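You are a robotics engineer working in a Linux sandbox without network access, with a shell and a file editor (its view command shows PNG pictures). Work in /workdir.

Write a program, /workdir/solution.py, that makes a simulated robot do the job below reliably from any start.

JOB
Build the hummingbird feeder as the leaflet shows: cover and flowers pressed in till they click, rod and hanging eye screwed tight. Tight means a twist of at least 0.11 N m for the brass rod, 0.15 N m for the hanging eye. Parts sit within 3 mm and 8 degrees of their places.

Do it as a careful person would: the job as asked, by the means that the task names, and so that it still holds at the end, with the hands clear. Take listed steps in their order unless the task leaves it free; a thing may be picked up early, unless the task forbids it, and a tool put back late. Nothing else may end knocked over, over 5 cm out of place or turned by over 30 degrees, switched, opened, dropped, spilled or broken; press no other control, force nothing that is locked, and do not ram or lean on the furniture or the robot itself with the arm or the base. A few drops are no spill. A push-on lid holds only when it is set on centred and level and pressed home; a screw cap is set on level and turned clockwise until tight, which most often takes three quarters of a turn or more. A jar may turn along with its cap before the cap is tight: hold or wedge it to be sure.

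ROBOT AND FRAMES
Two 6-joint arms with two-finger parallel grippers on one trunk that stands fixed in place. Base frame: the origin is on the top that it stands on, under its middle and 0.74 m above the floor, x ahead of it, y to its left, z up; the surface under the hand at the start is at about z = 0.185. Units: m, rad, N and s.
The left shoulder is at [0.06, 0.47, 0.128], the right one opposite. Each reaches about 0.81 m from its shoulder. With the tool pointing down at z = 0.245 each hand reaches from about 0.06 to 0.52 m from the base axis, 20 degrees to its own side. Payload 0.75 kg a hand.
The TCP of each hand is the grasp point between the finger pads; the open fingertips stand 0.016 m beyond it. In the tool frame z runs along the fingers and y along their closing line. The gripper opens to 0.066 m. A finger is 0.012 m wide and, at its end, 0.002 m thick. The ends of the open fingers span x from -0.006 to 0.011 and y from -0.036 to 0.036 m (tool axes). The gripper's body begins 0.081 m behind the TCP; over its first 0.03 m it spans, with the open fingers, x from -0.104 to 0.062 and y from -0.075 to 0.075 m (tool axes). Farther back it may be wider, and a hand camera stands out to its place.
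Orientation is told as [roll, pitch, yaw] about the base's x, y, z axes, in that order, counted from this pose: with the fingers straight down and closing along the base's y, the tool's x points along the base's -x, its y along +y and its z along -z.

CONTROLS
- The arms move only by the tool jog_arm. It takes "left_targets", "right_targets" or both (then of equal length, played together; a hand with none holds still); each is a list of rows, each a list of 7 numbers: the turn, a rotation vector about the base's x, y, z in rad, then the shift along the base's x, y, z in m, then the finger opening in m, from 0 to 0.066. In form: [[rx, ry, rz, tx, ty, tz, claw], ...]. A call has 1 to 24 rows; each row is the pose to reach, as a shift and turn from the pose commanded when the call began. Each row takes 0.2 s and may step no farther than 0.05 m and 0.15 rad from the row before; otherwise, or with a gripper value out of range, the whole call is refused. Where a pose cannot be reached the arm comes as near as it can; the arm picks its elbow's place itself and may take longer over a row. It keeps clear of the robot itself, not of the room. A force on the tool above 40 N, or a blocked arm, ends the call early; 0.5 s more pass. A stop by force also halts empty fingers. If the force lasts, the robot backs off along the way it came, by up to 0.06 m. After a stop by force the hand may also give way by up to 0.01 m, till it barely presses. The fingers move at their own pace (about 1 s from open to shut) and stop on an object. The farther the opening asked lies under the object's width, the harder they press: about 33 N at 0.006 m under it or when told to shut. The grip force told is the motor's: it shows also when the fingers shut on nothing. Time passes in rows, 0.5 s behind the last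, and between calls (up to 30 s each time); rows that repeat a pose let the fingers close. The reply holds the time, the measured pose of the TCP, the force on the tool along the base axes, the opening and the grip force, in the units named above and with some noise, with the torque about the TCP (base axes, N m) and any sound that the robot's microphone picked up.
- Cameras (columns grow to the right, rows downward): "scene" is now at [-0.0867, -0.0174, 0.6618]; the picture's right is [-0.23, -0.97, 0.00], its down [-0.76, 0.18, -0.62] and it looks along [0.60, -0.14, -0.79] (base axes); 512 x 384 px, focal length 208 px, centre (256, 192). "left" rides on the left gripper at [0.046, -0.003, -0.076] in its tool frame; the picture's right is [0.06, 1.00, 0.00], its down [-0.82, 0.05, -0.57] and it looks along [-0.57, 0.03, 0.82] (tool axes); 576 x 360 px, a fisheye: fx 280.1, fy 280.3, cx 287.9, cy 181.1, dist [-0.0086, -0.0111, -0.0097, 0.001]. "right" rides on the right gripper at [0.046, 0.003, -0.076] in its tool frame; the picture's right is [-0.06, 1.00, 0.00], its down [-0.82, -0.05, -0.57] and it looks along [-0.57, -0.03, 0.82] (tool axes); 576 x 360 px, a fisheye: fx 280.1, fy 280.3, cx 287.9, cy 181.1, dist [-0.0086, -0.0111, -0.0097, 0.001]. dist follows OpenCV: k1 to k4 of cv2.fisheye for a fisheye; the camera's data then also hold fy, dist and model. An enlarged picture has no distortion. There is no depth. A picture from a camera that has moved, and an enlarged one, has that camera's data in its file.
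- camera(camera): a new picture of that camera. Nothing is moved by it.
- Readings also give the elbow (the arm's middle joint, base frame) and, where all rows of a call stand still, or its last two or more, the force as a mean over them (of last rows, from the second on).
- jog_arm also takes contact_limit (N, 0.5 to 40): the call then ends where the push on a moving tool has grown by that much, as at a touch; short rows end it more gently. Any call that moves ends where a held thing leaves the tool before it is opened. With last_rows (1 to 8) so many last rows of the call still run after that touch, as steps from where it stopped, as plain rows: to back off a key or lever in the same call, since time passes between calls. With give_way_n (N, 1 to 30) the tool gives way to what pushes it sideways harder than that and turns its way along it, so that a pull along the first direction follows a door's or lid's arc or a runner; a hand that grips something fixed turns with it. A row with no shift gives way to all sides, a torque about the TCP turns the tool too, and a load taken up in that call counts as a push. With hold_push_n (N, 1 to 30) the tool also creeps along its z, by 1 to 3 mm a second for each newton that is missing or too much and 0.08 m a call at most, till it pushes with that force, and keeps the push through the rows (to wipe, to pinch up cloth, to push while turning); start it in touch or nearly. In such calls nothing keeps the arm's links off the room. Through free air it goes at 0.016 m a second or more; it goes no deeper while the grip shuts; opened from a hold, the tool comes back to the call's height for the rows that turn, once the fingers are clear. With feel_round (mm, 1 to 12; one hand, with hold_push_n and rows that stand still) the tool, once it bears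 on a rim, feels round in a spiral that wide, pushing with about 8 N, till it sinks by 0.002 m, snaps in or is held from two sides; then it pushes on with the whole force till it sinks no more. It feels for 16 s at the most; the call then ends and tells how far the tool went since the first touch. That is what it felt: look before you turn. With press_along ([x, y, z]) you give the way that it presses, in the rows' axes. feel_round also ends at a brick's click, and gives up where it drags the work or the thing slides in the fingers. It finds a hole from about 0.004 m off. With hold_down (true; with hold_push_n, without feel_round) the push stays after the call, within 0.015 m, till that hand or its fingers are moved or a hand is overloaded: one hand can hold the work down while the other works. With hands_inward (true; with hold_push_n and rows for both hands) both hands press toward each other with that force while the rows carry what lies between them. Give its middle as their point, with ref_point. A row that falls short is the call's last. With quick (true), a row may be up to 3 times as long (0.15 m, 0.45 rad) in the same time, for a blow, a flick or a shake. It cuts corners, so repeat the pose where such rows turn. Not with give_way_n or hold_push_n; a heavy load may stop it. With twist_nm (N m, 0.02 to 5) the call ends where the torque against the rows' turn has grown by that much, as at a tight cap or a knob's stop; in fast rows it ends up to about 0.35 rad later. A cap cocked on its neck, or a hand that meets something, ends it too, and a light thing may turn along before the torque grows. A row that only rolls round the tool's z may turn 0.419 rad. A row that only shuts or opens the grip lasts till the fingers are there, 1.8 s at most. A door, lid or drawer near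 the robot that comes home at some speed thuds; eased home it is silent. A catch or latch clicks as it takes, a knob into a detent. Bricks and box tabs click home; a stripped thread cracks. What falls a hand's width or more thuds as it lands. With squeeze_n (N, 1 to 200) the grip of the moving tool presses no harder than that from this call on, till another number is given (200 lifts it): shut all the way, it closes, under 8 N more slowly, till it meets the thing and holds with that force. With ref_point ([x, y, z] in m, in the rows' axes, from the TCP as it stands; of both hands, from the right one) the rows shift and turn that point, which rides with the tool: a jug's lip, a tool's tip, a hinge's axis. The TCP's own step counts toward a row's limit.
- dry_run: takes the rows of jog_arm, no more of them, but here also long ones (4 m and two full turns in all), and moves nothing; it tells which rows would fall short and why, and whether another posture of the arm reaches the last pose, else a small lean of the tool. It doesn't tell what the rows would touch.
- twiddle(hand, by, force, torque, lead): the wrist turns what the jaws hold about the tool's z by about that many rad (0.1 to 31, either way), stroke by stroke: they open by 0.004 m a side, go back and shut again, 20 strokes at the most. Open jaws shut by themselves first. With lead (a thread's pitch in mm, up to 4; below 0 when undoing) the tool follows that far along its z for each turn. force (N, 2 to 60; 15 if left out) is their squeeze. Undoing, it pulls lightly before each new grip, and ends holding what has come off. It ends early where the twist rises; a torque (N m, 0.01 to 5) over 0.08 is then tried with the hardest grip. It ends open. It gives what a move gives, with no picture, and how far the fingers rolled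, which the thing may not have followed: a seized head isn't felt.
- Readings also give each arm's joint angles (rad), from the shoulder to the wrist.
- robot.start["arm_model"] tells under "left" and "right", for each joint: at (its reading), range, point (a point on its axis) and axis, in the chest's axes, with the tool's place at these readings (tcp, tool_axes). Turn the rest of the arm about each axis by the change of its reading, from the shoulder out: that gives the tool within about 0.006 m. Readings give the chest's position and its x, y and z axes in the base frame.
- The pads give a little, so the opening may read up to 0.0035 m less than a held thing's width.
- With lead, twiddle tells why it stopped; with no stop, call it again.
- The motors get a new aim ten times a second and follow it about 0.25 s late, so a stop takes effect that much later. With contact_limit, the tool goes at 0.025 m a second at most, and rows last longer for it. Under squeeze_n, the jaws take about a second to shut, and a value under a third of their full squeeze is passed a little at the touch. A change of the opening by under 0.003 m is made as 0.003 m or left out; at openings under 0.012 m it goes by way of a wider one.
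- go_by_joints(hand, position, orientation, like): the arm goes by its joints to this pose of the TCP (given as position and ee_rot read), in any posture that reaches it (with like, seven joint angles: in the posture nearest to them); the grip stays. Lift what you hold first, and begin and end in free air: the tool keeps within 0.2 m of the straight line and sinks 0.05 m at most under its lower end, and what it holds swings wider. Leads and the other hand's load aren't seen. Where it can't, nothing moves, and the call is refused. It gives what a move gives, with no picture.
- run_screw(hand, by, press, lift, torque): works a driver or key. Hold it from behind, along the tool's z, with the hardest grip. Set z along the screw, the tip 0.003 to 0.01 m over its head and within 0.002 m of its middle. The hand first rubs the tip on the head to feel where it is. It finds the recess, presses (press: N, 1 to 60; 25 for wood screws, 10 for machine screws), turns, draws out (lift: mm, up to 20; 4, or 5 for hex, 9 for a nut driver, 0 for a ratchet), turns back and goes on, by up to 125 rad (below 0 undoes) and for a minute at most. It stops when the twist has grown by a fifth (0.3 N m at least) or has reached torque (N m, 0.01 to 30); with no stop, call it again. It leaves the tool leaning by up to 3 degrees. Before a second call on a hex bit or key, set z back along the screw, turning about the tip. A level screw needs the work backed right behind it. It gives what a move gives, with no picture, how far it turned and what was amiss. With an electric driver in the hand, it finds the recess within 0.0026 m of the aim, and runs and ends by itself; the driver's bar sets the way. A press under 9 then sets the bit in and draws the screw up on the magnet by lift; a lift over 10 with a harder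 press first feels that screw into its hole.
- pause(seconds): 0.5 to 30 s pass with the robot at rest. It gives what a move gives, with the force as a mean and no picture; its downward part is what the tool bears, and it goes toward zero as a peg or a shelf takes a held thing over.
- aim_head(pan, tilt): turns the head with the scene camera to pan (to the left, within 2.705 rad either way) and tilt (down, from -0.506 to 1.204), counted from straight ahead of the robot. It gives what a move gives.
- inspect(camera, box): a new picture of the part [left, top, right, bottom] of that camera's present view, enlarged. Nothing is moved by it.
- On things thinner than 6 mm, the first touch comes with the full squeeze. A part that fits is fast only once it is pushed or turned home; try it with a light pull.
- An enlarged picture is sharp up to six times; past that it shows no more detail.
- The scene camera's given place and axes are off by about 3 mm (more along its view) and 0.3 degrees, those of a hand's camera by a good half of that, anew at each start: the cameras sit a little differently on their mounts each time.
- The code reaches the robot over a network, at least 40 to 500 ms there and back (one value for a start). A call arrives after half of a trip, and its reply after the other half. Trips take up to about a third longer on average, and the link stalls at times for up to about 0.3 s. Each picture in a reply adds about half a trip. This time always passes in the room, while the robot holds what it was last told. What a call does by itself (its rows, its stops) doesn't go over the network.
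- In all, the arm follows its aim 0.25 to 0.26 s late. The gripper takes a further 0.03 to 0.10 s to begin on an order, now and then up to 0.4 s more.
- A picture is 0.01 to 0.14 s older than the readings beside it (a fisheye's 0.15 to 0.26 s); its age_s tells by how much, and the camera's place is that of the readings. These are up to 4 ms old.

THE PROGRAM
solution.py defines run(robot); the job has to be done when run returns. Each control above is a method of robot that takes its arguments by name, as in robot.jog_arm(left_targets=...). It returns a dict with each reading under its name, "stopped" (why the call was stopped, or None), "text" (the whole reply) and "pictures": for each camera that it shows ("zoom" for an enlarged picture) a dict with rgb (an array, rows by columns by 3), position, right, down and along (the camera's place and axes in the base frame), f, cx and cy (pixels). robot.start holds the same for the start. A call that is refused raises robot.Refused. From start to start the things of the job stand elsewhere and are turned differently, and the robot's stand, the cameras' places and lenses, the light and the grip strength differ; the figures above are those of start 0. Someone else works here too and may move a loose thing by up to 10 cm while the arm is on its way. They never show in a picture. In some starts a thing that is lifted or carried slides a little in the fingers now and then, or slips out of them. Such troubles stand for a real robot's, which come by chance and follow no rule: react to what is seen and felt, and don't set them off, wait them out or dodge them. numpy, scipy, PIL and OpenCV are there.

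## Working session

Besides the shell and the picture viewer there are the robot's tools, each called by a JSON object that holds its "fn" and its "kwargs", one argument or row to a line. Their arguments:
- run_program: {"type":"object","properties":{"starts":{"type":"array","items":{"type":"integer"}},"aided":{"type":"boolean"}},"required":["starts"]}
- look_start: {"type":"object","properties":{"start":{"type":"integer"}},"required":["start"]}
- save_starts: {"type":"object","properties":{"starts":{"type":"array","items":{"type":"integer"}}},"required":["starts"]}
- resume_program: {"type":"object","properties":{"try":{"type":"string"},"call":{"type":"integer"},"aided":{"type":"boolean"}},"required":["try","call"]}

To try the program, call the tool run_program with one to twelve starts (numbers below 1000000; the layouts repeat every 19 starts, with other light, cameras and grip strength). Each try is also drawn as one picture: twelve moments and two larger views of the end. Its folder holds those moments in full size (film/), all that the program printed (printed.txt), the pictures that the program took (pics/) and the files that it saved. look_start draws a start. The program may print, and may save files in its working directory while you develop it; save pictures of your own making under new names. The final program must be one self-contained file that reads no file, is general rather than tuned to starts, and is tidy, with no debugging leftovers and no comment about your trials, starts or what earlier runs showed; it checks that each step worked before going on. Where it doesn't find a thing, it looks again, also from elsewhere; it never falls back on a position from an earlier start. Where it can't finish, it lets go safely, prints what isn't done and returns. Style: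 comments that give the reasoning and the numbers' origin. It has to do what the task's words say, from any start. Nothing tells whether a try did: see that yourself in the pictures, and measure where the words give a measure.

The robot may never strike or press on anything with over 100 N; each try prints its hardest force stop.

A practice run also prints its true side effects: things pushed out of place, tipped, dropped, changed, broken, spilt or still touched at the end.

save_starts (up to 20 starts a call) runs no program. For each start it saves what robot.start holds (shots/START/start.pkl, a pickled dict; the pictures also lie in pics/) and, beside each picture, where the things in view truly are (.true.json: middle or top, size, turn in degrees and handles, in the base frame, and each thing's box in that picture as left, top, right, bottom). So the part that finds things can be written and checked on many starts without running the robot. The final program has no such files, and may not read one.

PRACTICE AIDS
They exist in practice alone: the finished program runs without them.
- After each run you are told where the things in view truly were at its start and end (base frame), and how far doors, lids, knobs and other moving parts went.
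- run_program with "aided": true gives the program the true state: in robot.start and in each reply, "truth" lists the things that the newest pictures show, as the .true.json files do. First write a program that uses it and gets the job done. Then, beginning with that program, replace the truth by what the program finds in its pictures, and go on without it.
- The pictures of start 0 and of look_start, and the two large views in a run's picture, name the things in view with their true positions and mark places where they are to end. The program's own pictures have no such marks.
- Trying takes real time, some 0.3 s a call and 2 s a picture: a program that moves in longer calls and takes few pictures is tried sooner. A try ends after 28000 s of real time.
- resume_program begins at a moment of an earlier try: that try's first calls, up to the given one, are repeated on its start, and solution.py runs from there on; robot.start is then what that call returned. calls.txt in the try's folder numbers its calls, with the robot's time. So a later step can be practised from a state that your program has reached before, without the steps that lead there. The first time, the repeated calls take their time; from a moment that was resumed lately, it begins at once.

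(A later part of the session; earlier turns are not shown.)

```bash
cd /workdir && cat src/c_arm.py
```

```text
# ----------------------------------------------------------------------------------------------
# The arms. Joints here: waist, upper arm's elevation, elbow's bend, forearm roll, wrist pitch,
# wrist roll.
# ----------------------------------------------------------------------------------------------

OPEN = 66.0
WRIST_TO_TOOL = np.array([[0.0, 0, 1], [0, 1, 0], [-1, 0, 0]])
# Friction lets a joint rest this far (rad) to either side of its command: half the gap between
# where it stops coming from above and from below. Refined while the arm moves.
SLACK = np.array([3.0, 20.0, 8.0, 2.5, 4.5, 3.5]) * 1e-3
# N m a radian, from the torque readings while the tool is pressed on the table.
STIFFNESS = np.array([150.0, 300, 450, 63, 200, 30])
# The ranges of arm_model in these joints. The elbow stays bent and the wrist unstraightened,
# as the arm loses a freedom there.
LOWEST = np.array([-3.0, 0.17, 0.2, -2.9, 0.15, -3.0])
HIGHEST = np.array([3.0, 3.1, 2.85, 2.9, 2.17, 3.0])
# Kept free in plans, for the joints' offsets (up to 6 degrees) and for later corrections.
SPARE = np.array([0.1, 0.08, 0.28, 0.2, 0.12, 0.15])


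class Arm:
    """One arm. Poses given to it and told by it are true ones, as far as it is calibrated."""

    def __init__(self, robot, side):
        self.robot, self.side = robot, side
        start = robot.start
        model = start["arm_model"][side]
        points = 1000 * np.array(model["point"] + [model["tcp"]])
        self.shoulder = points[1] + 1000 * np.array(start["chest position"])
        self.links = [norm(points[b] - points[a]) for a, b in ((1, 3), (3, 5), (5, 7))]
        self.offset = np.zeros(6)
        self.way = np.zeros(6)
        self.opening = OPEN
        self.held, self.grip = None, None
        self.take(start)
        self.command = self.joints
        self.mount = inverse(self.forward(self.joints)) @ camera_pose(start["pictures"][side])
        # The joints' zeros may each be some degrees off, but in such a way that the TCP is
        # only some millimetres off.
        rates = self.rates(np.array([0.0, 1.1, 1.3, 0.0, 1.3, 0.0]))[:3]
        self.certainty = np.diag(1 / (np.array([1.5, 1.5, 2, 3, 3, 3]) * DEG) ** 2) + rates.T @ rates / 4.0 ** 2

    def forward(self, joints):
        waist, upper, bend = joints[:3]
        angles = np.array([upper, upper - bend])
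        out, up = self.links[:2] @ np.cos(angles), self.links[:2] @ np.sin(angles)
        axes = (Rotation.from_euler("ZY", [waist, bend - upper])
                * Rotation.from_euler("XYX", joints[3:])).as_matrix() @ WRIST_TO_TOOL
        return pose(self.shoulder + [out * np.cos(waist), out * np.sin(waist), up] + self.links[2] * axes[:, 2], axes)

    def backward(self, tool):
        first, second, hand = self.links
        wrist = tool[:3, 3] - hand * tool[:3, 2] - self.shoulder
        waist = np.arctan2(wrist[1], wrist[0])
        bend = np.arccos(np.clip((wrist @ wrist - first ** 2 - second ** 2) / (2 * first * second), -1, 1))
        upper = (np.arctan2(wrist[2], norm(wrist[:2]))
                 + np.arctan2(second * np.sin(bend), first + second * np.cos(bend)))
        m = Rotation.from_euler("ZY", [waist, bend - upper]).as_matrix().T @ tool[:3, :3] @ WRIST_TO_TOOL.T
        return np.array([waist, upper, bend, np.arctan2(m[1, 0], -m[2, 0]),
                         np.arccos(np.clip(m[0, 0], -1, 1)), np.arctan2(m[0, 1], m[0, 2])])

    def rates(self, joints):
        """The tool's shift and turn for each radian of each joint."""
        here = self.forward(joints)
        return np.array([np.concatenate(difference(here, self.forward(joints + step)))
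                         for step in 1e-6 * np.eye(6)]).T * 1e6

    def reaches(self, tool, spare=1.0):
        joints = self.backward(tool) - self.offset
        return bool(np.all(joints > LOWEST + spare * SPARE) and np.all(joints < HIGHEST - spare * SPARE))

    def strain(self, tool):
        """A cost for a stretched elbow and a rolled wrist, which make small moves inexact."""
        joints = self.backward(tool)
        return 2 * max(0, 0.8 - joints[2]) ** 2 + 0.3 * joints[3] ** 2 + 0.08 * joints[5] ** 2

    def within_reach(self, tool):
        """The pose, drawn toward the shoulder as far as needed."""
        for _ in range(60):
            if self.backward(tool)[2] > LOWEST[2] + 0.1:
                break
            tool = shifted(tool, 5 * unit((self.shoulder - tool[:3, 3]) * (1, 1, 0)))
        return tool

    def heading_to(self, place):
        return np.arctan2(place[1] - self.shoulder[1], place[0] - self.shoulder[0])

    def distance_to(self, place):
        return norm(place[:2] - self.shoulder[:2])

    @property
    def tool(self):
        return self.forward(self.joints + self.offset)

    def take(self, reply):
        """Takes over the readings of a reply."""
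        axes = Rotation.from_euler("xyz", reply[self.side + "_ee_rot"]).as_matrix() @ FINGERS_DOWN
        self.joints = self.backward(pose(1000 * np.array(reply[self.side + "_position"]), axes))
        self.width = 1000 * reply[self.side + "_gripper_width"]
        self.force = np.array(reply[self.side + "_contact_force"])
        self.torque = np.array(reply[self.side + "_ft_torque"])
        self.reply = reply
        return reply

    def calibrate(self, picture, sight, height=None):
        """Learns the joints' offsets from a level part: it seems to lean as the camera does."""
        rates = self.rates(picture.joints + self.offset)
        rows, errors = list(rates[3:5]), list(turn_between(sight.pose[:3, 2], UP)[:2])
        noise = np.zeros((3, 3))
        noise[:2, :2] = 9 * sight.spread[3:5, 3:5] + np.eye(2) * (0.2 * DEG) ** 2
        noise[2, 2] = 9 * sight.spread[2, 2] + 2.0 ** 2
        if height is not None:
            lever = sight.pose[:3, 3] - picture.tool[:3, 3]
            rows.append(rates[2] + np.cross(rates[3:].T, lever)[:, 2])
            errors.append(height - sight.pose[2, 3])
        rows, errors = np.array(rows), np.array(errors)
        noise = noise[:len(rows), :len(rows)]
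        # The offsets drift a little with posture and load, so old sights fade.
        spread = np.linalg.inv(self.certainty) + np.eye(6) * (0.02 * DEG) ** 2
        if errors @ np.linalg.solve(rows @ spread @ rows.T + noise, errors) > 25:
            return
        self.certainty = np.linalg.inv(spread) + rows.T @ np.linalg.solve(noise, rows)
        self.offset = self.offset + np.linalg.solve(self.certainty, rows.T @ np.linalg.solve(noise, errors))

    def send(self, commands, rest=0, **options):
        """Plays joint commands, as rows that count from the last command."""
        last = self.forward(self.command)
        path = [last]
        for joints in commands:
            a, b = path[-1], self.forward(joints)
            shift, vector = difference(a, b)
            count = int(max(norm(shift) / 45, norm(vector) / 0.14)) + 1
            path += [between(a, b, (i + 1) / count) for i in range(count)]
        path = path[1:] + path[-1:] * rest
        for first in range(0, len(path), 24):
            rows = []
            for target in path[first:first + 24]:
                shift, vector = difference(last, target)
                rows.append([float(v) for v in (*vector, *shift / 1000, self.opening / 1000)])
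            self.take(self.robot.jog_arm(**{self.side + "_targets": rows}, **options))
            last = target
            if self.reply["stopped"]:
                self.command = self.joints
                return self.reply
        self.command = commands[-1]
        return self.reply

    def follow(self, route, rest=1):
        """Runs through joint readings. Each joint's command leads it by its slack, which is
        crossed at once where the joint turns round, so that all joints set off together."""
        commands, before, joints = [], self.joints, self.joints
        lead = np.clip(self.command - joints, -SLACK, SLACK)
        for goal in route:
            way = np.where(abs(goal - joints) > 2e-4, np.sign(goal - joints), 0)
            self.way, lead = np.where(way == 0, self.way, way), np.where(way == 0, lead, way * SLACK)
            commands.append(goal + lead)
            joints = goal
        if self.send(commands, rest)["stopped"]:
            raise Trouble(f"the {self.side} arm was stopped: {self.reply['stopped']}")
        # A joint that has slid now lags its command by just its slack; one that stuck, by less.
        asked = abs(joints - before)
        stuck = (abs(self.joints - before) < 0.3 * asked) & (asked < 0.02)
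        lead = np.where(asked > 2e-4, lead * np.where(stuck, 0.75, 1.0), self.command - self.joints)
        self.command = self.joints + np.clip(lead, -SLACK, SLACK)

    def line(self, start, goal, speed):
        """The joint readings, row by row, of a straight line at the speed in mm a second."""
        shift, vector = difference(start, goal)
        count = int(np.ceil(max(norm(shift) / (0.2 * speed), norm(vector) / 0.12) - 1e-3))
        return [self.backward(between(start, goal, (i + 1) / count)) - self.offset for i in range(count)]

    def swing(self, start, goal, speed):
        """The same for a move in which all joints turn evenly."""
        count = max(len(self.line(start, goal, speed)), 1)
        return list(np.linspace(self.backward(start), self.backward(goal), count + 1)[1:] - self.offset)

    def move(self, goal, speed=120.0):
        self.follow(self.line(self.tool, goal, speed) or [self.joints])

    def settle(self, goal, within=0.6, height_within=1.2, tries=6):
        """Corrects by the readings till the TCP is at the goal. The wrist has the least slack,
        so it makes the small corrections; 100 mm a radian weighs its lean against the place."""
        weights = np.array([1, 1, within / height_within, 40, 40, 40])
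        for _ in range(tries):
            shift, vector = difference(self.tool, goal)
            if norm(shift[:2]) < within and abs(shift[2]) < height_within and norm(vector) < 1.5 * DEG:
                return True
            error = weights * np.concatenate([shift, vector])
            rates = weights[:, None] * self.rates(self.joints + self.offset)
            best = None
            for free in itertools.product((True, False), repeat=4):
                free = np.array([*free[:3], True, free[3], True])
                step = np.zeros(6)
                step[free] = np.linalg.lstsq(rates[:, free], error, rcond=None)[0]
                # Turning a joint round lands it less exactly, by about a sixth of its slack.
                risk = np.linalg.norm(rates, axis=0) * SLACK / 6 * (step * self.way < 0)
                cost = norm(error - rates @ step) ** 2 + risk @ risk
                if best is None or cost < best[0]:
                    best = cost, step
            self.follow([self.joints + best[1]])
        return False

    def bearing(self, force):
        """How far the soft joints' commands must lie ahead to bear straight down with a force."""
        return -force * self.rates(self.joints)[2] / 1000 / STIFFNESS

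    def press(self, most, step=4.0):
        """Presses harder and harder, till something clicks or the force is reached. Tells which."""
        for _ in range(int(1.6 * most / step)):
            self.send([self.command + self.bearing(step)], 2)
            clicked = "snap" in self.reply["text"]
            if clicked or self.reply["stopped"] or self.force[2] > most:
                break
        self.relax()
        return clicked or "snap" in self.reply["text"]

    def relax(self):
        self.way = np.zeros(6)
        self.send(list(np.linspace(self.command, self.joints, 3)[1:]), 1)

    def set_fingers(self, opening, **options):
        self.opening = float(np.clip(opening, 0, OPEN))
        self.send([self.command], 2, **options)
```

```bash
cd /workdir && cat src/d_bench.py
```

```text
# ----------------------------------------------------------------------------------------------
# The bench: what lies where, how to look at it, and how to move and grip among it.
# ----------------------------------------------------------------------------------------------

# For each part: the width that the fingers shut on, and how high above its foot their ends are.
HOLDS = {BASIN: (16, 34), RING: (6, 16), COVER: (34, 16), FLOWER: (27, 14.8), ROD: (22, 9), MOAT: (48, 8), EYE: (22, 3)}
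SURE = 0.62  # Parts match by 0.7 to 0.95, other things by under 0.6.


class Part:
    def __init__(self, shape, place):
        self.shape, self.pose = shape, place

    @property
    def place(self):
        return self.pose[:3, 3]

    @property
    def middle(self):
        return carry(self.pose, self.shape.middle)


def backed(tool, by):
    return shifted(tool, -by * tool[:3, 2])


def spun(a, angle):
    return a @ pose(axes=turn(UP * angle))


def holds(shape):
    """Ways to hold a part: a cost, and the tool's pose in the part's frame."""
    for tilt in np.arange(0, 61, 7.5) * DEG:
        # The lowest corner of a fingertip is 16 mm beyond the TCP and 8 mm toward the camera.
        height = HOLDS[shape][1] + 16 * np.cos(tilt) + 8 * np.sin(tilt)
        for degrees in range(0, 360, 15):
            a = degrees * DEG
            if shape is RING and degrees % 90 == 45 and tilt < 0.3:
                for side in (1, -1):
                    yield tilt, pose((96.1 * np.cos(a), 96.1 * np.sin(a), height), tool_axes(a + side * np.pi / 2, tilt))
            elif shape is not RING and not (shape is EYE and degrees % 180):
                # Between its petals a flower has two of them on each finger, and can't rock.
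                yield tilt + 0.5 * (shape is FLOWER and degrees % 60 != 0), pose((0, 0, height), tool_axes(a, tilt))


class Bench:
    def __init__(self, robot):
        self.robot = robot
        self.left, self.right = self.arms = Arm(robot, "left"), Arm(robot, "right")
        self.head = robot.start["pictures"]["scene"]
        self.parts = []
        self.near_edge = -1e3

    # ---- Looking ----

    def zoom(self, arm, point, radius):
        """An enlarged picture round a point, by an arm's camera or, with None, by the head's."""
        data = self.robot.start["pictures"][arm.side] if arm else self.head
        local = carry(inverse(arm.tool @ arm.mount if arm else camera_pose(data)), point)
        # Under 60 mm of radius, a millimetre would be more pixels than a fit can bridge.
        angle, wide = np.arccos(local[2] / norm(local)), np.arctan(max(radius, 60) / norm(local))
        # A fisheye's pixels go with the angle off its axis, a plain camera's with the tangent.
        off, half = (angle, wide) if arm else (np.tan(min(angle, 1.3)), wide / np.cos(min(angle, 1.0)) ** 1.5)
        size = np.array(np.shape(data["rgb"])[1::-1])
        side = int(np.clip(2 * data["f"] * half, 96, size.min()))
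        corner = np.clip([data["cx"], data["cy"]] + data["f"] * off * unit(local[:2]) - side / 2, 0, size - side)
        box = [int(v) + extra for extra in (0, side) for v in corner]
        data = self.robot.inspect(camera=arm.side if arm else "scene", box=box)["pictures"]["zoom"]
        picture = Picture(data, arm, [])
        if arm:
            arm.joints = picture.joints
            picture.screens = [(block, arm.mount) for block in gripper_blocks(arm.width, 1.5)[:2]]
        else:
            picture.screens = [(block, inverse(hand.tool) @ picture.pose)
                               for hand in self.arms for block in gripper_blocks(hand.width, 5)]
        return picture

    def beside(self, part):
        return [(other.shape, other.pose) for other in self.parts
                if other is not part and norm(other.place - part.place) < 200]

    def aim_head(self, point):
        way = point - camera_pose(self.head)[:3, 3]
        self.robot.aim_head(pan=float(np.clip(np.arctan2(way[1], way[0] + 300), -1, 1)),
                            tilt=float(min(np.arctan2(-way[2], norm(way[:2])), 1.2)))
        self.head = self.robot.camera(camera="scene")["pictures"]["scene"]

    def survey(self):
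        """Finds all parts. The red ones show even in the wide picture, and tell where to look."""
        self.aim_head(np.array([350.0, 0, 0]))
        camera = camera_pose(self.head)
        rows, columns = np.nonzero(colour_mask(np.asarray(self.head["rgb"]), "red"))
        rays = np.c_[columns - self.head["cx"], rows - self.head["cy"], np.full(len(rows), self.head["f"])] @ camera[:3, :3].T
        rays = rays[rays[:, 2] < -1]
        spots = camera[:3, 3] + rays * ((15 - camera[2, 3]) / rays[:, 2:])
        spots = spots[(abs(spots[:, 0] - 300) < 450) & (abs(spots[:, 1]) < 550)]
        middle = np.array([np.median(spots[:, 0]) + 70, 0, 0])
        self.aim_head(middle)
        pictures = [self.zoom(None, middle + (0, y, 0), 210) for y in (-270, 0, 270)]
        for shape in (RING, COVER, BASIN, MOAT, ROD, FLOWER, EYE):
            guesses = spins(shape, pose((0, 0, 4)))[::2 if shape is EYE else 99]
            sights = [sight for picture, y in zip(pictures, (-270, 0, 270))
                      for sight in scan(shape, picture, middle + (0, y, 0), 250, guesses, 4 if shape is FLOWER else 2)]
            wanted = 3 if shape is FLOWER else 1
            for sight in sorted(sights, key=lambda s: -s.match * s.shown ** 0.2):
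                if wanted and sight.match > SURE and all(norm(p.place - sight.pose[:3, 3]) > 24 for p in self.parts):
                    self.parts.append(Part(shape, upright(sight.pose)))
                    wanted -= 1
        self.near_edge = min(part.place[0] for part in self.parts) - 120

    def part(self, shape):
        return next(part for part in self.parts if part.shape is shape)

    def look(self, arm, part, reach=25.0, any_spin=True):
        """Measures a part that stands free, with a hand's camera."""
        picture = self.zoom(arm, part.middle, 1.1 * part.shape.size + reach)
        rates = arm.rates(picture.joints)[3:5]
        lean = np.sqrt(np.trace(rates @ np.linalg.solve(arm.certainty, rates.T))) + 0.005
        sight = locate(part.shape, picture, part.pose, reach, (reach, 3 + 100 * lean, lean), self.beside(part), any_spin)
        if sight.match < SURE:
            return None
        if part.shape.radius > 50:
            arm.calibrate(picture, sight)
        part.pose = upright(sight.pose)
        return sight

    # ---- Moving ----

    def clearance(self, arm, tools, width, without=()):
        """The least gap between the gripper, with what it holds, and all else, over these poses."""
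        blocks = gripper_blocks(width) + ([Block(carry(arm.grip, arm.held.shape.hull))] if arm.held else [])
        corners = np.vstack([block.corners for block in blocks])
        points = np.vstack([np.zeros((0, 3))] + [carry(part.pose, part.shape.points[::2]) for part in self.parts
                                                 if part is not arm.held and part not in without])
        head, least = camera_pose(self.head)[:3, 3], 1e3
        for tool in tools:
            local = carry(inverse(tool), points)
            x, _, z = carry(tool, corners).T
            # The leaflet stands under the head's line of sight to the near edge of the parts.
            leaflet = x - self.near_edge - (head[0] - self.near_edge) * z / head[2]
            least = min(least, z.min(), leaflet[z < 290].min(initial=1e3), *(block.gap(local) for block in blocks))
        return least

    def travel(self, arm, goal, speed=170.0):
        """Goes up, across and down, no higher than it takes to pass 15 mm clear of everything."""
        start = arm.tool
        for height in min(start[2, 3], goal[2, 3]) + np.arange(0, 330, 15):
            ends = [arm.within_reach(shifted(end, UP * max(0, height - end[2, 3]))) for end in (start, goal)]
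            across = np.linspace(*(arm.backward(end) for end in ends), 16)
            if self.clearance(arm, map(arm.forward, across), arm.width) > 15:
                break
        else:
            raise Trouble(f"the {arm.side} arm has no free way")
        arm.follow(arm.line(start, ends[0], speed) + arm.swing(*ends, speed) + arm.line(ends[1], goal, speed))

    def park(self, arm):
        """Out of the head's view and of the other arm's way."""
        place = arm.shoulder * (1, 0.96, 0) + (270, 0, 260)
        self.travel(arm, pose(place, tool_axes(arm.heading_to(place), 0.2)), 220)

    def view(self, arm, part, tilts=(0, 0.2, 0.4, 0.6, 0.8)):
        """Takes a hand's camera to where it has the part in the open space before the fingers."""
        distance = max(140, 2.7 * part.shape.size)
        for further, aside, tilt in itertools.product((0, 40, 80), (0, 0.6, -0.6, 1.2, -1.2), tilts):
            axes = tool_axes(arm.heading_to(part.place) + aside, tilt)
            # 30 degrees off the tool's z, the part is about in the middle of the picture.
            local = arm.mount[:3, 3] + (distance + further) * np.array([-0.5, 0, 0.866])
            tool = pose(part.middle - axes @ local, axes)
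            if arm.reaches(tool) and self.clearance(arm, [tool], arm.width) > 22:
                return self.travel(arm, tool)
        raise Trouble(f"the {arm.side} hand can't get to the {part.shape.name}")

    # ---- Gripping ----

    def placings(self, arm, seat, hold, rise):
        """The spins of a seat that the arm reaches with this hold, also from above, and their costs."""
        for angle in np.arange(0, 360, 15) * DEG:
            tool = spun(seat, angle) @ hold
            if arm.reaches(tool) and arm.reaches(shifted(tool, UP * rise), 0.5):
                yield arm.strain(tool), angle

    def plan_hold(self, arm, part, seat, rise):
        width, options = HOLDS[part.shape][0] + 16, []
        for cost, hold in holds(part.shape):
            tool = part.pose @ hold
            if arm.reaches(tool):
                options.append((cost + arm.strain(tool), hold))
        best = (np.inf, None)
        for cost, hold in sorted(options, key=lambda option: option[0]):
            if cost < best[0]:
                cost += min(self.placings(arm, seat, hold, rise), default=(np.inf,))[0]
            tool = part.pose @ hold
            if cost < best[0] and self.clearance(arm, [tool, backed(tool, 20)], width, [part]) > 3:
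                best = cost, hold
        if best[1] is None:
            raise Trouble(f"the {arm.side} hand has no way to hold the {part.shape.name}")
        return best[1]

    def grasp(self, arm, part, hold, back):
        width = HOLDS[part.shape][0]
        self.travel(arm, shifted(part.pose @ hold, UP * back))
        if not self.look(arm, part, 8, any_spin=False):
            raise Trouble(f"the {part.shape.name} isn't where it was")
        arm.opening = min(width + 18, OPEN)
        arm.settle(shifted(part.pose @ hold, UP * back), 1.5, 5, 2)
        arm.move(part.pose @ hold, speed=40)
        arm.settle(part.pose @ hold)
        arm.held, arm.grip = part, inverse(arm.tool) @ part.pose
        arm.set_fingers(0)

    def check_grip(self, arm, picture=None, others=()):
        """Measures how the part sits in the fingers now."""
        part = arm.held
        picture = picture or self.zoom(arm, carry(arm.tool @ arm.grip, part.shape.middle), 1.2 * part.shape.size + 8)
        sight = locate(part.shape, picture, picture.tool @ arm.grip, 8, (4, 4, 0.08), others, any_spin=False)
        if sight.match < SURE:
            raise Trouble(f"the {part.shape.name} isn't in the fingers as it was")
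        arm.grip, part.pose = arm.mount @ sight.local, sight.pose

    def release(self, arm, wider=14):
        arm.held.pose, arm.held = upright(arm.tool @ arm.grip), None
        arm.set_fingers(arm.width + wider)

    def bring(self, arm, target, seat, hover, entry, radius):
        """Takes the held part to just over its seat, which is given in the target's frame."""
        part = arm.held
        spin = min(self.placings(arm, target.pose @ seat, inverse(arm.grip), hover))[1]

        def goal(height):
            return shifted(spun(target.pose @ seat, spin), UP * height) @ inverse(arm.grip)

        self.travel(arm, goal(hover))
        arm.settle(goal(hover), 2, 3, 2)
        picture = self.zoom(arm, (carry(arm.tool @ arm.grip, part.shape.middle) + (target.pose @ seat)[:3, 3]) / 2, radius)
        self.check_grip(arm, picture)
        sight = locate(target.shape, picture, target.pose, 10, (8, 4, 0.02), self.beside(target), any_spin=False)
        if sight.match < SURE:
            raise Trouble(f"the {target.shape.name} isn't where it was")
        target.pose = upright(sight.pose)
        arm.move(goal(entry), 25)
        arm.settle(goal(entry))
        return goal
```

```bash
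cd /workdir && cat src/debug.py; for f in src/t*.py; do echo "#### $f"; cat $f; done; cat build.py; cat sh.py
```

```text
import pickle, os, sys, time, base64
np.set_printoptions(linewidth=200, suppress=True, precision=1)
NAMES = {'nectar basin': BASIN, 'perch ring': RING, 'ant moat cup': MOAT, 'feeder cover': COVER, 'flower port': FLOWER, 'brass rod': ROD, 'hanging eye': EYE}
HALF = {'nectar basin': 32.5, 'perch ring': 15, 'ant moat cup': 13, 'feeder cover': 15, 'flower port': 11.5, 'brass rod': 51.5, 'hanging eye': 24}
SHAPES = {s.name: s for s in NAMES.values()}
Shape.__reduce__ = lambda self: (shape_named, (self.name,))
def shape_named(name): return SHAPES[name]


class Spy:
    def __init__(self, robot):
        self.r, self.start, self.Refused, self.n, self.truth, self.log = robot, robot.start, robot.Refused, 0, [], []
    def __getattr__(self, name):
        def call(**k):
            self.n += 1
            r = getattr(self.r, name)(**k)
            if 'truth' in r and r['pictures']: self.truth = r['truth']
            self.log.append((self.n, name, k, {a: b for a, b in r.items() if a not in ('pictures',)}))
            extra = [l for l in r['text'].split('\n') if not l.startswith(('t:', 'left_', 'right_', 'chest', 'head pan', 'left joints', 'right joints', 'taken'))]
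            if (extra and not r['pictures']) or r['stopped']: print(f'   [{self.n}] {name}', r['stopped'], extra)
            return r
        return call
    def tell(self, *names):
        for t in self.truth:
            if t['name'] in NAMES and (not names or NAMES[t['name']] in names):
                print('   true', t['name'], (np.array(t['centre']) * 1000 - [0, 0, HALF[t['name']]]), 'yaw', t.get('yaw'), 'tilt', t.get('tilt'))


SPY = None
def draw(sight, tag=''):
    pic = sight.picture; im = pic.rgb[..., ::-1].copy()
    p, u, n = pic.outline(sight.shape, sight.local, pic.screens); ok = pic.holds(u); u, n = u[ok], n[ok]
    if len(u):
        for a, b in zip(u, pic.edge_offsets(u, n, 2)): cv2.circle(im, tuple((a * 16).astype(int)), 18, (0, 255, 0) if abs(b) < 1 else (255, 0, 0), -1, cv2.LINE_AA, 4)
    im = np.ascontiguousarray(im[::-1, ::-1] if pic.arm else im)
    cv2.putText(im, f'{SPY.n} {sight.match:.2f} {sight.shown:.2f}', (5, 25), 0, 0.8, (255, 255, 255), 2)
    cv2.imwrite(f'fit_{SPY.n:03d}_{sight.shape.name.split()[-1]}{tag}.jpg', im)

_locate = locate
def locate(shape, picture, guess, reach, doubt, *a, **k):
    s = _locate(shape, picture, guess, reach, doubt, *a, **k)
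    if SPY and sys._getframe(1).f_code.co_name != 'scan':
        draw(s); sh, v = difference(guess, s.pose)
        print(f' [{SPY.n}] {sys._getframe(1).f_code.co_name} {shape.name} by {picture.arm.side if picture.arm else "head"} m{s.match:.2f} s{s.shown:.2f} at', s.pose[:3, 3], 'moved', sh, np.degrees(v))
        SPY.log.append((SPY.n, 'sight', shape.name, dict(jpg=cv2.imencode('.png', picture.rgb)[1], focal=picture.focal, centre=picture.centre, given=picture.given, camera=picture.pose, guess=guess, pose=s.pose, reach=reach, doubt=doubt, side=picture.arm and picture.arm.side, screens=[(b.faces, m) for b, m in picture.screens], others=[(o.name, p) for o, p in (a[0] if a else ())], match=s.match)))
    return s


def flat(o, seen):
    """State without classes, for a later resume."""
    if isinstance(o, Shape): return ('shape', o.name)
    if isinstance(o, Spy): return ('robot',)
    if isinstance(o, (Part, Arm, Bench)):
        if id(o) in seen: return ('ref', id(o))
        seen.add(id(o))
        return ('obj', id(o), type(o).__name__, {k: flat(v, seen) for k, v in vars(o).items()})
    if isinstance(o, (list, tuple)): return ('list', [flat(v, seen) for v in o])
    if isinstance(o, dict) and any(isinstance(k, (Part, Shape)) for k in o): return ('dict', [(flat(k, seen), flat(v, seen)) for k, v in o.items()])
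    return ('raw', o)
def unflat(f, made):
    if f[0] == 'shape': return SHAPES[f[1]]
    if f[0] == 'robot': return SPY
    if f[0] == 'ref': return made[f[1]]
    if f[0] == 'obj':
        o = made[f[1]] = object.__new__(globals()[f[2]])
        for k, v in f[3].items(): setattr(o, k, unflat(v, made))
        return o
    if f[0] == 'list': return [unflat(v, made) for v in f[1]]
    if f[0] == 'dict': return {unflat(k, made): unflat(v, made) for k, v in f[1]}
    return f[1]
def small(start):
    return {'pictures': {k: {a: (np.zeros(np.shape(b), np.uint8) if a == 'rgb' else b) for a, b in v.items()} for k, v in start['pictures'].items()}}
def checkpoint(job, tag):
    import zlib
    head = job.head; job.head = small({'pictures': {'s': head}})['pictures']['s']
    open(f'state_{tag}.bin', 'wb').write(zlib.compress(pickle.dumps((SPY.n, small(SPY.start), flat(job, set())))))
    job.head = head
    print(f'== {tag} at call {SPY.n}')
def restore(robot):
    import zlib
    global SPY
    SPY = Spy(robot)
    if not STATE: return None
    SPY.n, SPY.start, f = pickle.loads(zlib.decompress(base64.b64decode(STATE)))
    return unflat(f, {})
def run(robot):
    try:
        test(restore(robot))
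    finally:
        pickle.dump(SPY.log, open('log.pkl', 'wb'))
#### src/t1.py

def test(B):
    B=Bench(SPY)
    for arm in B.arms:
        arm.move(shifted(arm.tool,UP*(280-arm.tool[2,3])));B.park(arm)
    B.survey()
    for p in B.parts: print(p.shape.name,p.place)
    checkpoint(B,'survey')
    R=B.right;basin,ring=B.part(BASIN),B.part(RING)
    for p in (basin,ring):
        B.view(R,p);B.look(R,p);B.look(R,p,5);print(np.degrees(R.offset));SPY.tell(p.shape)
    seat=shifted(basin.pose,UP*7)
    hold=B.plan_hold(R,ring,seat,45);print(hold.round(2))
    B.grasp(R,ring,hold,35);print('width',R.width)
    R.move(shifted(R.tool,UP*40),60)
    ring.pose=R.tool@R.grip
    for cam in (R,None):
        pic=B.zoom(cam,ring.middle,120);s=locate(RING,pic,ring.pose,15,(10,10,.1));SPY.tell(RING)
    checkpoint(B,'ringheld')
#### src/t2.py

def rel(B,arm,target,seat,cam):
    part=arm.held;exp=arm.tool@arm.grip
    pic=B.zoom(cam,(carry(exp,part.shape.middle)+target.middle)/2,110)
    h=locate(part.shape,pic,exp,15,(10,10,.05),any_spin=False)
    t=locate(target.shape,pic,target.pose,15,(10,10,.02),[(part.shape,h.pose)])
    d=h.pose[:3,3]-t.pose[:3,3];print('   rel',d,'lean',np.degrees(turn_between(t.pose[:3,2],h.pose[:3,2])));return h,t
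def state(a,tag=''):
    print('  ',tag,'tcp',a.tool[:3,3],'foot',(a.tool@a.grip)[:3,3],'F',a.force,'T',(a.torque*100).round(),'w',round(a.width,1),'t',a.reply['t'])
def test(B):
    R,L=B.right,B.left;basin,ring,cover=B.part(BASIN),B.part(RING),B.part(COVER)
    B.check_grip(R)
    seat=shifted(basin.pose,UP*7);hold=inverse(R.grip)
    c,a=min(B.placings(R,seat,hold,45));seat=spun(seat,a)
    B.travel(R,shifted(seat,UP*42)@hold);R.settle(shifted(seat,UP*42)@hold,1.5,3,2)
    rel(B,R,basin,seat,R)
    h,t=rel(B,R,basin,seat,None);SPY.tell(RING,BASIN)
    exp=R.tool@R.grip
    seat[:3,3]=t.pose[:3,3]+exp[:3,3]-h.pose[:3,3]+UP*7
    R.move(shifted(seat,UP*34)@hold,25);R.settle(shifted(seat,UP*34)@hold);rel(B,R,basin,seat,None);SPY.tell(RING,BASIN)
    for z in (24,12,2):
        R.move(shifted(seat,UP*z)@hold,25);state(R)
    B.release(R);R.move(shifted(R.tool,UP*45),60);B.park(R)
    B.view(L,cover);B.look(L,cover);B.look(L,cover,5);print(np.degrees(L.offset));SPY.tell()
    checkpoint(B,'ringon')
    seat=shifted(basin.pose,UP*28)
    hold=B.plan_hold(L,cover,seat,45);print(hold.round(2))
    B.grasp(L,cover,hold,35);print('width',L.width)
    L.move(shifted(L.tool,UP*30),60);B.check_grip(L);hold=inverse(L.grip)
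    c,a=min(B.placings(L,seat,hold,45));seat=spun(seat,a)
    B.travel(L,shifted(seat,UP*44)@hold);L.settle(shifted(seat,UP*44)@hold,1.5,3,2)
    rel(B,L,basin,seat,L)
    h,t=rel(B,L,basin,seat,None);SPY.tell(COVER,BASIN)
    exp=L.tool@L.grip
    seat[:3,3]=t.pose[:3,3]+exp[:3,3]-h.pose[:3,3]+UP*28
    L.move(shifted(seat,UP*32)@hold,25);L.settle(shifted(seat,UP*32)@hold);rel(B,L,basin,seat,None);SPY.tell(COVER,BASIN)
    for z in (22,12):
        L.move(shifted(seat,UP*z)@hold,25);state(L)
    checkpoint(B,'coverover')
    for f in (5,12,20,28):
        L.send([L.joints+L.lead],10,hold_push_n=f,press_along=[0,0,-1]);state(L,f);B.zoom(None,basin.middle,100);SPY.tell(COVER,BASIN)
#### src/t3.py

def state(a,tag=''):
    print('  ',tag,'tcp',a.tool[:3,3],'F',a.force,'T',(a.torque*100).round(),'w',round(a.width,1),'t',a.reply['t'])
def test(B):
    R,L=B.right,B.left;basin,ring,cover=B.part(BASIN),B.part(RING),B.part(COVER)
    L.move(shifted(L.tool,-UP*20),25);state(L)
    cmd=L.joints+L.lead;D=[]
    def step(dq):
        nonlocal cmd
        L.lead=cmd-L.joints;cmd=cmd+dq;L.send([cmd],3)
        tau=L.rates(L.joints).T@np.r_[np.array(L.reply['left_mean force'])/1000,L.torque];D.append((cmd-L.joints,tau));state(L)
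    J=L.rates(L.joints)[:3]/1000;K=np.array([80,500,450,20,70,20.])
    for F in [(0,0,-5)]*5+[(3,2,0),(-6,-4,0),(3,2,0)]+[(0,0,5)]*5:
        step(J.T@F/K)
    X,Y=np.array(D).transpose(1,0,2)
    for j in range(6): print(j,np.polyfit(X[:,j],Y[:,j],1),np.corrcoef(X[:,j],Y[:,j])[0,1].round(2),X[:,j]*1e3,Y[:,j])
    B.zoom(None,basin.middle,100);SPY.tell(COVER,BASIN)
#### src/t4.py

def state(a,tag=''):
    print('  ',tag,'foot',(a.tool@a.grip)[:3,3],'F',a.force,'w',round(a.width,1),'t',a.reply['t'])
def test(B):
    R,L=B.right,B.left;basin,ring,cover=B.part(BASIN),B.part(RING),B.part(COVER)
    for a in B.arms: a.command=a.joints+a.lead
    def send(*a,**k):
        r=Arm.send(L,*a,**k)
        if sys._getframe(1).f_code.co_name in('press','relax'): state(L,'press')
        return r
    L.send=send
    L.move(shifted(L.tool,-UP*20),25);state(L)
    print(L.press(32))
    B.parts=[p for p in B.parts if p not in (basin,ring)]
    a=shifted(L.tool,UP*8);L.move(a,40);state(L,'up')
    L.move(shifted(a,(400-a[0,3],-55-a[1,3],0)),60);state(L);L.move(shifted(L.tool,-UP*9),30);state(L);B.release(L);L.move(shifted(L.tool,UP*40),60);state(L,'up')
    B.view(L,cover);B.look(L,cover,10);SPY.tell(COVER,BASIN,RING)
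    del L.send;checkpoint(B,'moved');L.send=send
    for fl,port in zip([p for p in B.parts if p.shape is FLOWER],PORTS):
        seat=pose((*port,1.2))
        B.view(L,fl);B.look(L,fl)
        hold=B.plan_hold(L,fl,cover.pose@seat,30);print('tilt',np.degrees(lean_of(hold@pose(axes=FINGERS_DOWN))))
        B.grasp(L,fl,hold,25);state(L,'grasped')
        L.move(shifted(L.tool,UP*25),50);B.check_grip(L)
        goal=B.bring(L,cover,seat,26,15,50);print('   err',difference(goal(15),L.tool)[0])
        L.move(goal(3),20);state(L,'in')
        print(L.press(32))
        B.release(L);L.move(shifted(L.tool,UP*25),50);B.look(L,fl,5,False);SPY.tell(COVER,FLOWER)
        del L.send;checkpoint(B,'flower%d'%PORTS.index(port));L.send=send
#### src/t_noise.py
import pickle
def run(robot):
    np.set_printoptions(linewidth=250,suppress=True,precision=1)
    A=Arm(robot,'right');P=np.array([420,-270,180.]);G=pose(P,tool_axes(A.heading_to(P),0.1))
    A.move(G);cmd=A.joints+A.lead;LOG=[]
    def step(dq,rest=1):
        nonlocal cmd
        A.lead=cmd-A.joints;cmd=cmd+dq;A.send([cmd],rest);LOG.append((cmd.copy(),A.joints.copy(),A.reply));return A.joints.copy()
    for j in (0,4,2,1):
        q0=step(np.eye(6)[j]*0.05,3)
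        Q=np.array([step(np.zeros(6)) for i in range(8)]+[step(np.eye(6)[j]*0.0005) for i in range(30)])
        print('joint',j);print(((Q-q0)*1e3).T)
    pickle.dump(LOG,open('log.pkl','wb'))
#### src/t_servo.py
def run(robot):
    rng=np.random.default_rng(0)
    for side,P,th in (('right',[420,-270,180],0),('left',[500,30,120],0.5),('left',[400,250,100],0.1)):
        A=Arm(robot,side) if P[0]!=400 else A
        P=np.array(P,float);G=pose(P,tool_axes(A.heading_to(P),th));M=turn([0,0,A.heading_to(P)])
        A.move(G);print(side,'first',(difference(G,A.tool)[0]@M).round(1))
        f=A.follow;log=[]
        def ff(*a,**k):
            f(*a,**k);log.append((difference(G,A.tool)[0]@M).round(1).tolist())
        A.follow=ff
        for i in range(14):
            log.clear()
            G=shifted(G,rng.normal(size=3)*[1,1,1]*(1 if i%2 else 4))
            ok=A.settle(G);print(ok,len(log),log,np.degrees(norm(difference(G,A.tool)[1])).round(2))
        log.clear()
        for d in (-5,-5,-5,-5,20,-20):
            G=shifted(G,[0,0,d]);A.move(G,speed=25)
        print('descend',log,A.slack*1e3)
        A.follow=f
        for w in (30,0,66):
            t=A.reply['t'];A.set_fingers(w);print(w,A.width,A.reply['t']-t)
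#### src/t_survey.py

import pickle
def run(robot):
    LOG=[]
    for side,s in (('left',1),('right',-1)):
        A=Arm(robot,side)
        P=np.array([330,s*450,260.]);up=A.tool.copy();up[2,3]=280
        A.move(up,pose(P,tool_axes(A.heading_to(P),0.2)),speed=200)
    near=robot.start['truth'] if 0 else None
    b=[t for t in robot.start['truth'] if t['name']=='nectar basin']
    x=b[0]['centre'][0] if b else 0.5
    r=robot.aim_head(pan=0.0,tilt=0.85 if x>0.3 else 1.2)
    r=robot.camera(camera='scene');LOG.append(r);c=r['pictures']['scene'];C=camera_pose(c)
    for y in (-270,0,270):
        p=carry(inverse(C),[500 if x>0.3 else 100,y,20]);u=c['f']*p[:2]/p[2]+[c['cx'],c['cy']];h=c['f']*230/p[2]
        LOG.append(robot.inspect(camera='scene',box=[int(u[0]-h),int(u[1]-h),int(u[0]-h)+int(2*h),int(u[1]-h)+int(2*h)]))
    pickle.dump(LOG,open('log.pkl','wb'))
"""build.py [extra src names...] [state=path]"""
import sys,glob,base64
args=[a for a in sys.argv[1:] if '=' not in a];st=[a[6:] for a in sys.argv[1:] if a.startswith('state=')]
parts=sorted(glob.glob('src/[a-h]_*.py'))+['src/'+a+'.py' for a in args]
t=''.join(open(p).read() for p in parts)
if 'debug' in args: t+='\nSTATE=%r\n'%(base64.b64encode(open(st[0],'rb').read()) if st else None)
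open('solution.py','w').write(t);compile(t,'solution.py','exec')
"""sh.py run pattern... : contact sheet of fit pictures"""
import sys,glob,cv2,numpy as np
run=glob.glob(f'runs/{sys.argv[1]}*')[0];size=int(sys.argv[2]);fs=[]
for p in sys.argv[3:] or ['']:
    fs+=sorted(glob.glob(f'{run}/fit_{p}*.jpg')) or sorted(glob.glob(f'{run}/pics/{p}*.png')) or sorted(glob.glob(f'{run}/film/{p}*'))
ims=[cv2.imread(f) for f in fs];ims=[cv2.copyMakeBorder(i,0,max(0,i.shape[1]-i.shape[0]),0,0,0) for i in ims];ims=[cv2.resize(i,(size,size),interpolation=cv2.INTER_AREA) for i in ims]
n=min(len(ims),1800//size);ims+=[0*ims[0]]*(-len(ims)%n)
cv2.imwrite('tmp/a.png',np.vstack([np.hstack(ims[i:i+n]) for i in range(0,len(ims),n)]))
```

```bash
cd /workdir && ls runs runs/017_start0 && tail -60 runs/017_start0/printed.txt && ls shots | head -30 && cat shots/0/pics/*scene.true.json | head -c 2500
```

```text
runs:
002_start1
003_start2
004_start1
005_start6
006_start12
006_start6
007_start12
007_start14
008_start13
009_start13
010_start0
010_start1
010_start2
010_start3
010_start4
010_start5
010_start6
010_start7
010_start8
011_start10
011_start12
011_start14
011_start15
011_start9
012_start0
013_start0
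014_start0
015_start0
016_start0
017_start0

runs/017_start0:
calls.txt
film
film.png
fit_079_cover.jpg
fit_081_flower.jpg
fit_083_flower.jpg
fit_090_flower.jpg
fit_092_cover.jpg
fit_092_flower.jpg
fit_110_flower.jpg
fit_112_flower.jpg
fit_114_flower.jpg
fit_122_flower.jpg
fit_125_cover.jpg
fit_125_flower.jpg
fit_135_flower.jpg
fit_137_flower.jpg
fit_139_flower.jpg
fit_149_flower.jpg
fit_152_cover.jpg
fit_152_flower.jpg
fit_163_flower.jpg
log.pkl
pics
printed.txt
solution.py
state_flower0.bin
state_flower1.bin
state_flower2.bin
state_moved.bin
   in foot [442.2 -81.5  37.6] F [ 16.4 -20.7   4.7] w 27.3 t 154.5
   press foot [441.9 -81.5  37.6] F [ 12.9 -17.9   6.2] w 27.3 t 155.9
   press foot [441.6 -81.2  37.5] F [-3.7  6.9  1.2] w 27.3 t 157.2
   press foot [441.8 -81.3  37.4] F [ 15.2 -20.3  12.9] w 27.3 t 158.6
   press foot [441.6 -81.3  37.4] F [ 6.5 -8.4 11. ] w 27.3 t 159.9
   press foot [441.5 -80.8  37.4] F [-7.9 11.4  8. ] w 27.3 t 161.3
   press foot [441.7 -80.8  37.2] F [ 7.4 -8.  17.2] w 27.3 t 162.7
   press foot [441.6 -80.6  37.3] F [ 1.1  0.  18.5] w 27.3 t 164.0
   [106] jog_arm None ['heard: snap']
   press foot [441.5 -80.4  36.3] F [ 5.3 -7.3 19.2] w 27.3 t 165.3
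   press foot [441.5 -80.4  36.5] F [-8.3 13.3 -1.8] w 27.3 t 166.7
True
 [110] look flower by left m0.80 s0.98 at [441.1 -80.3  37.2] moved [-0.4  0.1  0.7] [-0.2  0.   0.1]
   true feeder cover [400. -59.  28.] yaw 59.0 tilt 0
   true flower port [442.  -83.   32.5] yaw 105.0 tilt 0
   true flower port [624.  245.    5.5] yaw -80.0 tilt 0
== flower0 at call 110
 [112] look flower by left m0.87 s1.00 at [590.1 145.3  11. ] moved [-11.7   3.3   7.1] [-0.  -0.1  1.6]
tilt 22.500000000000004
 [114] look flower by left m0.88 s1.00 at [590.8 145.5  10.7] moved [ 0.8  0.2 -0.2] [-0.1  0.1 -0. ]
   grasped foot [590.9 145.4  10.7] F [-12.3   5.9   3.2] w 27.3 t 185.4
 [122] check_grip flower by left m0.85 s0.77 at [591.9 145.4  30.2] moved [-0.4  0.1  0.1] [ 0.2 -0.4  0.5]
 [125] check_grip flower by left m0.89 s0.77 at [403.4  -9.9  60.3] moved [-0.2 -0.   0.1] [-0.3  0.2 -0.7]
 [125] bring cover by left m0.90 s0.32 at [400.9 -56.6  31.8] moved [ 0.2 -0.1  0.2] [-0.2  0.  -0.4]
   err [-0.2 -0.2  1. ]
   in foot [401.   -8.   37.6] F [ 0.8 -3.2 11.3] w 27.3 t 197.4
   press foot [401.   -8.1  37.5] F [-7.8  9.6  7.5] w 27.3 t 198.7
   press foot [401.1  -8.1  37.4] F [ 2.9 -6.1 16.4] w 27.3 t 200.1
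   [131] jog_arm None ['heard: snap']
   press foot [400.8  -7.8  36.2] F [  6.7 -11.1  19.9] w 27.3 t 201.4
   press foot [400.4  -6.8  36.7] F [ 0.3 -0.1  0.6] w 27.3 t 202.8
True
 [135] look flower by left m0.90 s1.00 at [400.4  -7.1  36.8] moved [-0.  -0.4  0.1] [-0.1 -0.1  0.3]
   true feeder cover [400. -58.  28.] yaw 59.0 tilt 0
   true flower port [441.  -83.   32.5] yaw 104.0 tilt 0
   true flower port [401.  -10.   32.5] yaw 104.0 tilt 0
   true flower port [624.  245.    5.5] yaw -80.0 tilt 0
== flower1 at call 135
 [137] look flower by left m0.93 s1.00 at [622.7 246.    8.5] moved [-10.5   2.    4.5] [-0.1 -0.  -1.1]
tilt 22.500000000000004
 [139] look flower by left m0.87 s1.00 at [623.9 246.2   8.4] moved [ 1.2  0.3 -0.1] [-0.2  0.1 -0. ]
   grasped foot [623.7 247.    8.6] F [1.6 0.  4.8] w 27.3 t 224.2
 [149] check_grip flower by left m0.85 s0.75 at [623.6 246.3  29. ] moved [-0.1 -0.8  0.4] [ 0.6 -1.4 -0.1]
 [152] check_grip flower by left m0.83 s0.76 at [360.1 -79.6  56.5] moved [-0.2  0.1  0.2] [-0.1  0.1 -0.3]
 [152] bring cover by left m0.88 s0.36 at [400.8 -55.7  31.2] moved [-0.1  1.  -0.6] [-0.1  0.1 -0.3]
   err [-0.2  0.5 -0. ]
   in foot [359.1 -79.6  38.3] F [ 3.3 -6.1 10.4] w 27.3 t 235.6
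   press foot [359.4 -80.   38.1] F [  8.4 -14.2  16.3] w 27.3 t 237.0
   press foot [359.4 -80.   37.9] F [  9.  -15.1  18.1] w 27.3 t 238.3
   press foot [359.4 -79.9  37.9] F [ 3.4 -5.7 16.8] w 27.3 t 239.7
   press foot [359.4 -79.9  37.9] F [-0.4  1.  17.9] w 27.3 t 241.1
   [159] jog_arm None ['heard: snap']
   press foot [359.  -79.6  36.8] F [-6.5 10.7 16.7] w 27.3 t 242.5
   press foot [359.  -79.6  37. ] F [ 5.2 -8.4  3.5] w 27.3 t 243.9
True
 [163] look flower by left m0.90 s1.00 at [359.  -79.8  37.4] moved [ 0.1 -0.2  0.4] [-0.  -0.   0.4]
   true feeder cover [401. -59.  28.] yaw 60.0 tilt 0
   true flower port [442.  -84.   32.5] yaw 105.0 tilt 0
   true flower port [359.  -83.   32.5] yaw -91.0 tilt 0
== flower2 at call 163
0
1
10
11
12
13
14
15
18
2
3
4
5
6
7
8
9
{"time_s": 0.0, "things": [{"name": "nectar basin", "centre": [0.46, -0.089, 0.033], "size": [0.152, 0.152, 0.065], "yaw": -67.0, "tilt": 0, "foot_top_z": [0.0, 0.065], "box": [224, 168, 261, 200]}, {"name": "perch ring", "centre": [0.421, -0.327, 0.02], "size": [0.2, 0.2, 0.03], "yaw": 91.0, "tilt": 0, "foot_top_z": [0.005, 0.035], "box": [278, 161, 327, 198]}, {"name": "ant moat cup", "centre": [0.585, -0.264, 0.018], "size": [0.048, 0.048, 0.026], "yaw": 91.0, "tilt": 0, "foot_top_z": [0.005, 0.031], "box": [270, 151, 281, 162]}, {"name": "feeder cover", "centre": [0.431, 0.142, 0.02], "size": [0.148, 0.148, 0.03], "yaw": 90.0, "tilt": 0, "foot_top_z": [0.005, 0.035], "box": [164, 184, 205, 218]}, {"name": "flower port", "centre": [0.591, 0.084, 0.019], "size": [0.029, 0.029, 0.023], "yaw": 90.0, "tilt": 0, "foot_top_z": [0.007, 0.03], "box": [194, 163, 200, 169]}, {"name": "flower port", "centre": [0.591, 0.144, 0.019], "size": [0.029, 0.029, 0.023], "yaw": 90.0, "tilt": 0, "foot_top_z": [0.007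, 0.03], "box": [179, 165, 186, 172]}, {"name": "flower port", "centre": [0.624, 0.245, 0.017], "size": [0.029, 0.029, 0.023], "yaw": -80.0, "tilt": 0, "foot_top_z": [0.005, 0.028], "box": [155, 164, 162, 171]}, {"name": "brass rod", "centre": [0.589, -0.336, 0.057], "size": [0.022, 0.022, 0.103], "yaw": 91.0, "tilt": 0, "foot_top_z": [0.005, 0.108], "box": [288, 136, 294, 156]}, {"name": "hanging eye", "centre": [0.59, -0.396, 0.029], "size": [0.033, 0.022, 0.047], "yaw": 91.0, "tilt": 0, "foot_top_z": [0.005, 0.052], "box": [300, 145, 307, 154]}, {"name": "breakfast plate", "centre": [0.255, -0.83, 0.196], "size": [0.22, 0.22, 0.022], "yaw": 180.0, "tilt": 0, "foot_top_z": [0.185, 0.207], "box": [437, 132, 475, 172]}, {"name": "berry bowl", "centre": [0.295, -1.035, 0.208], "size": [0.124, 0.121, 0.046], "yaw": 180.0, "tilt": 0, "foot_top_z": [0.185, 0.231]}]}
```

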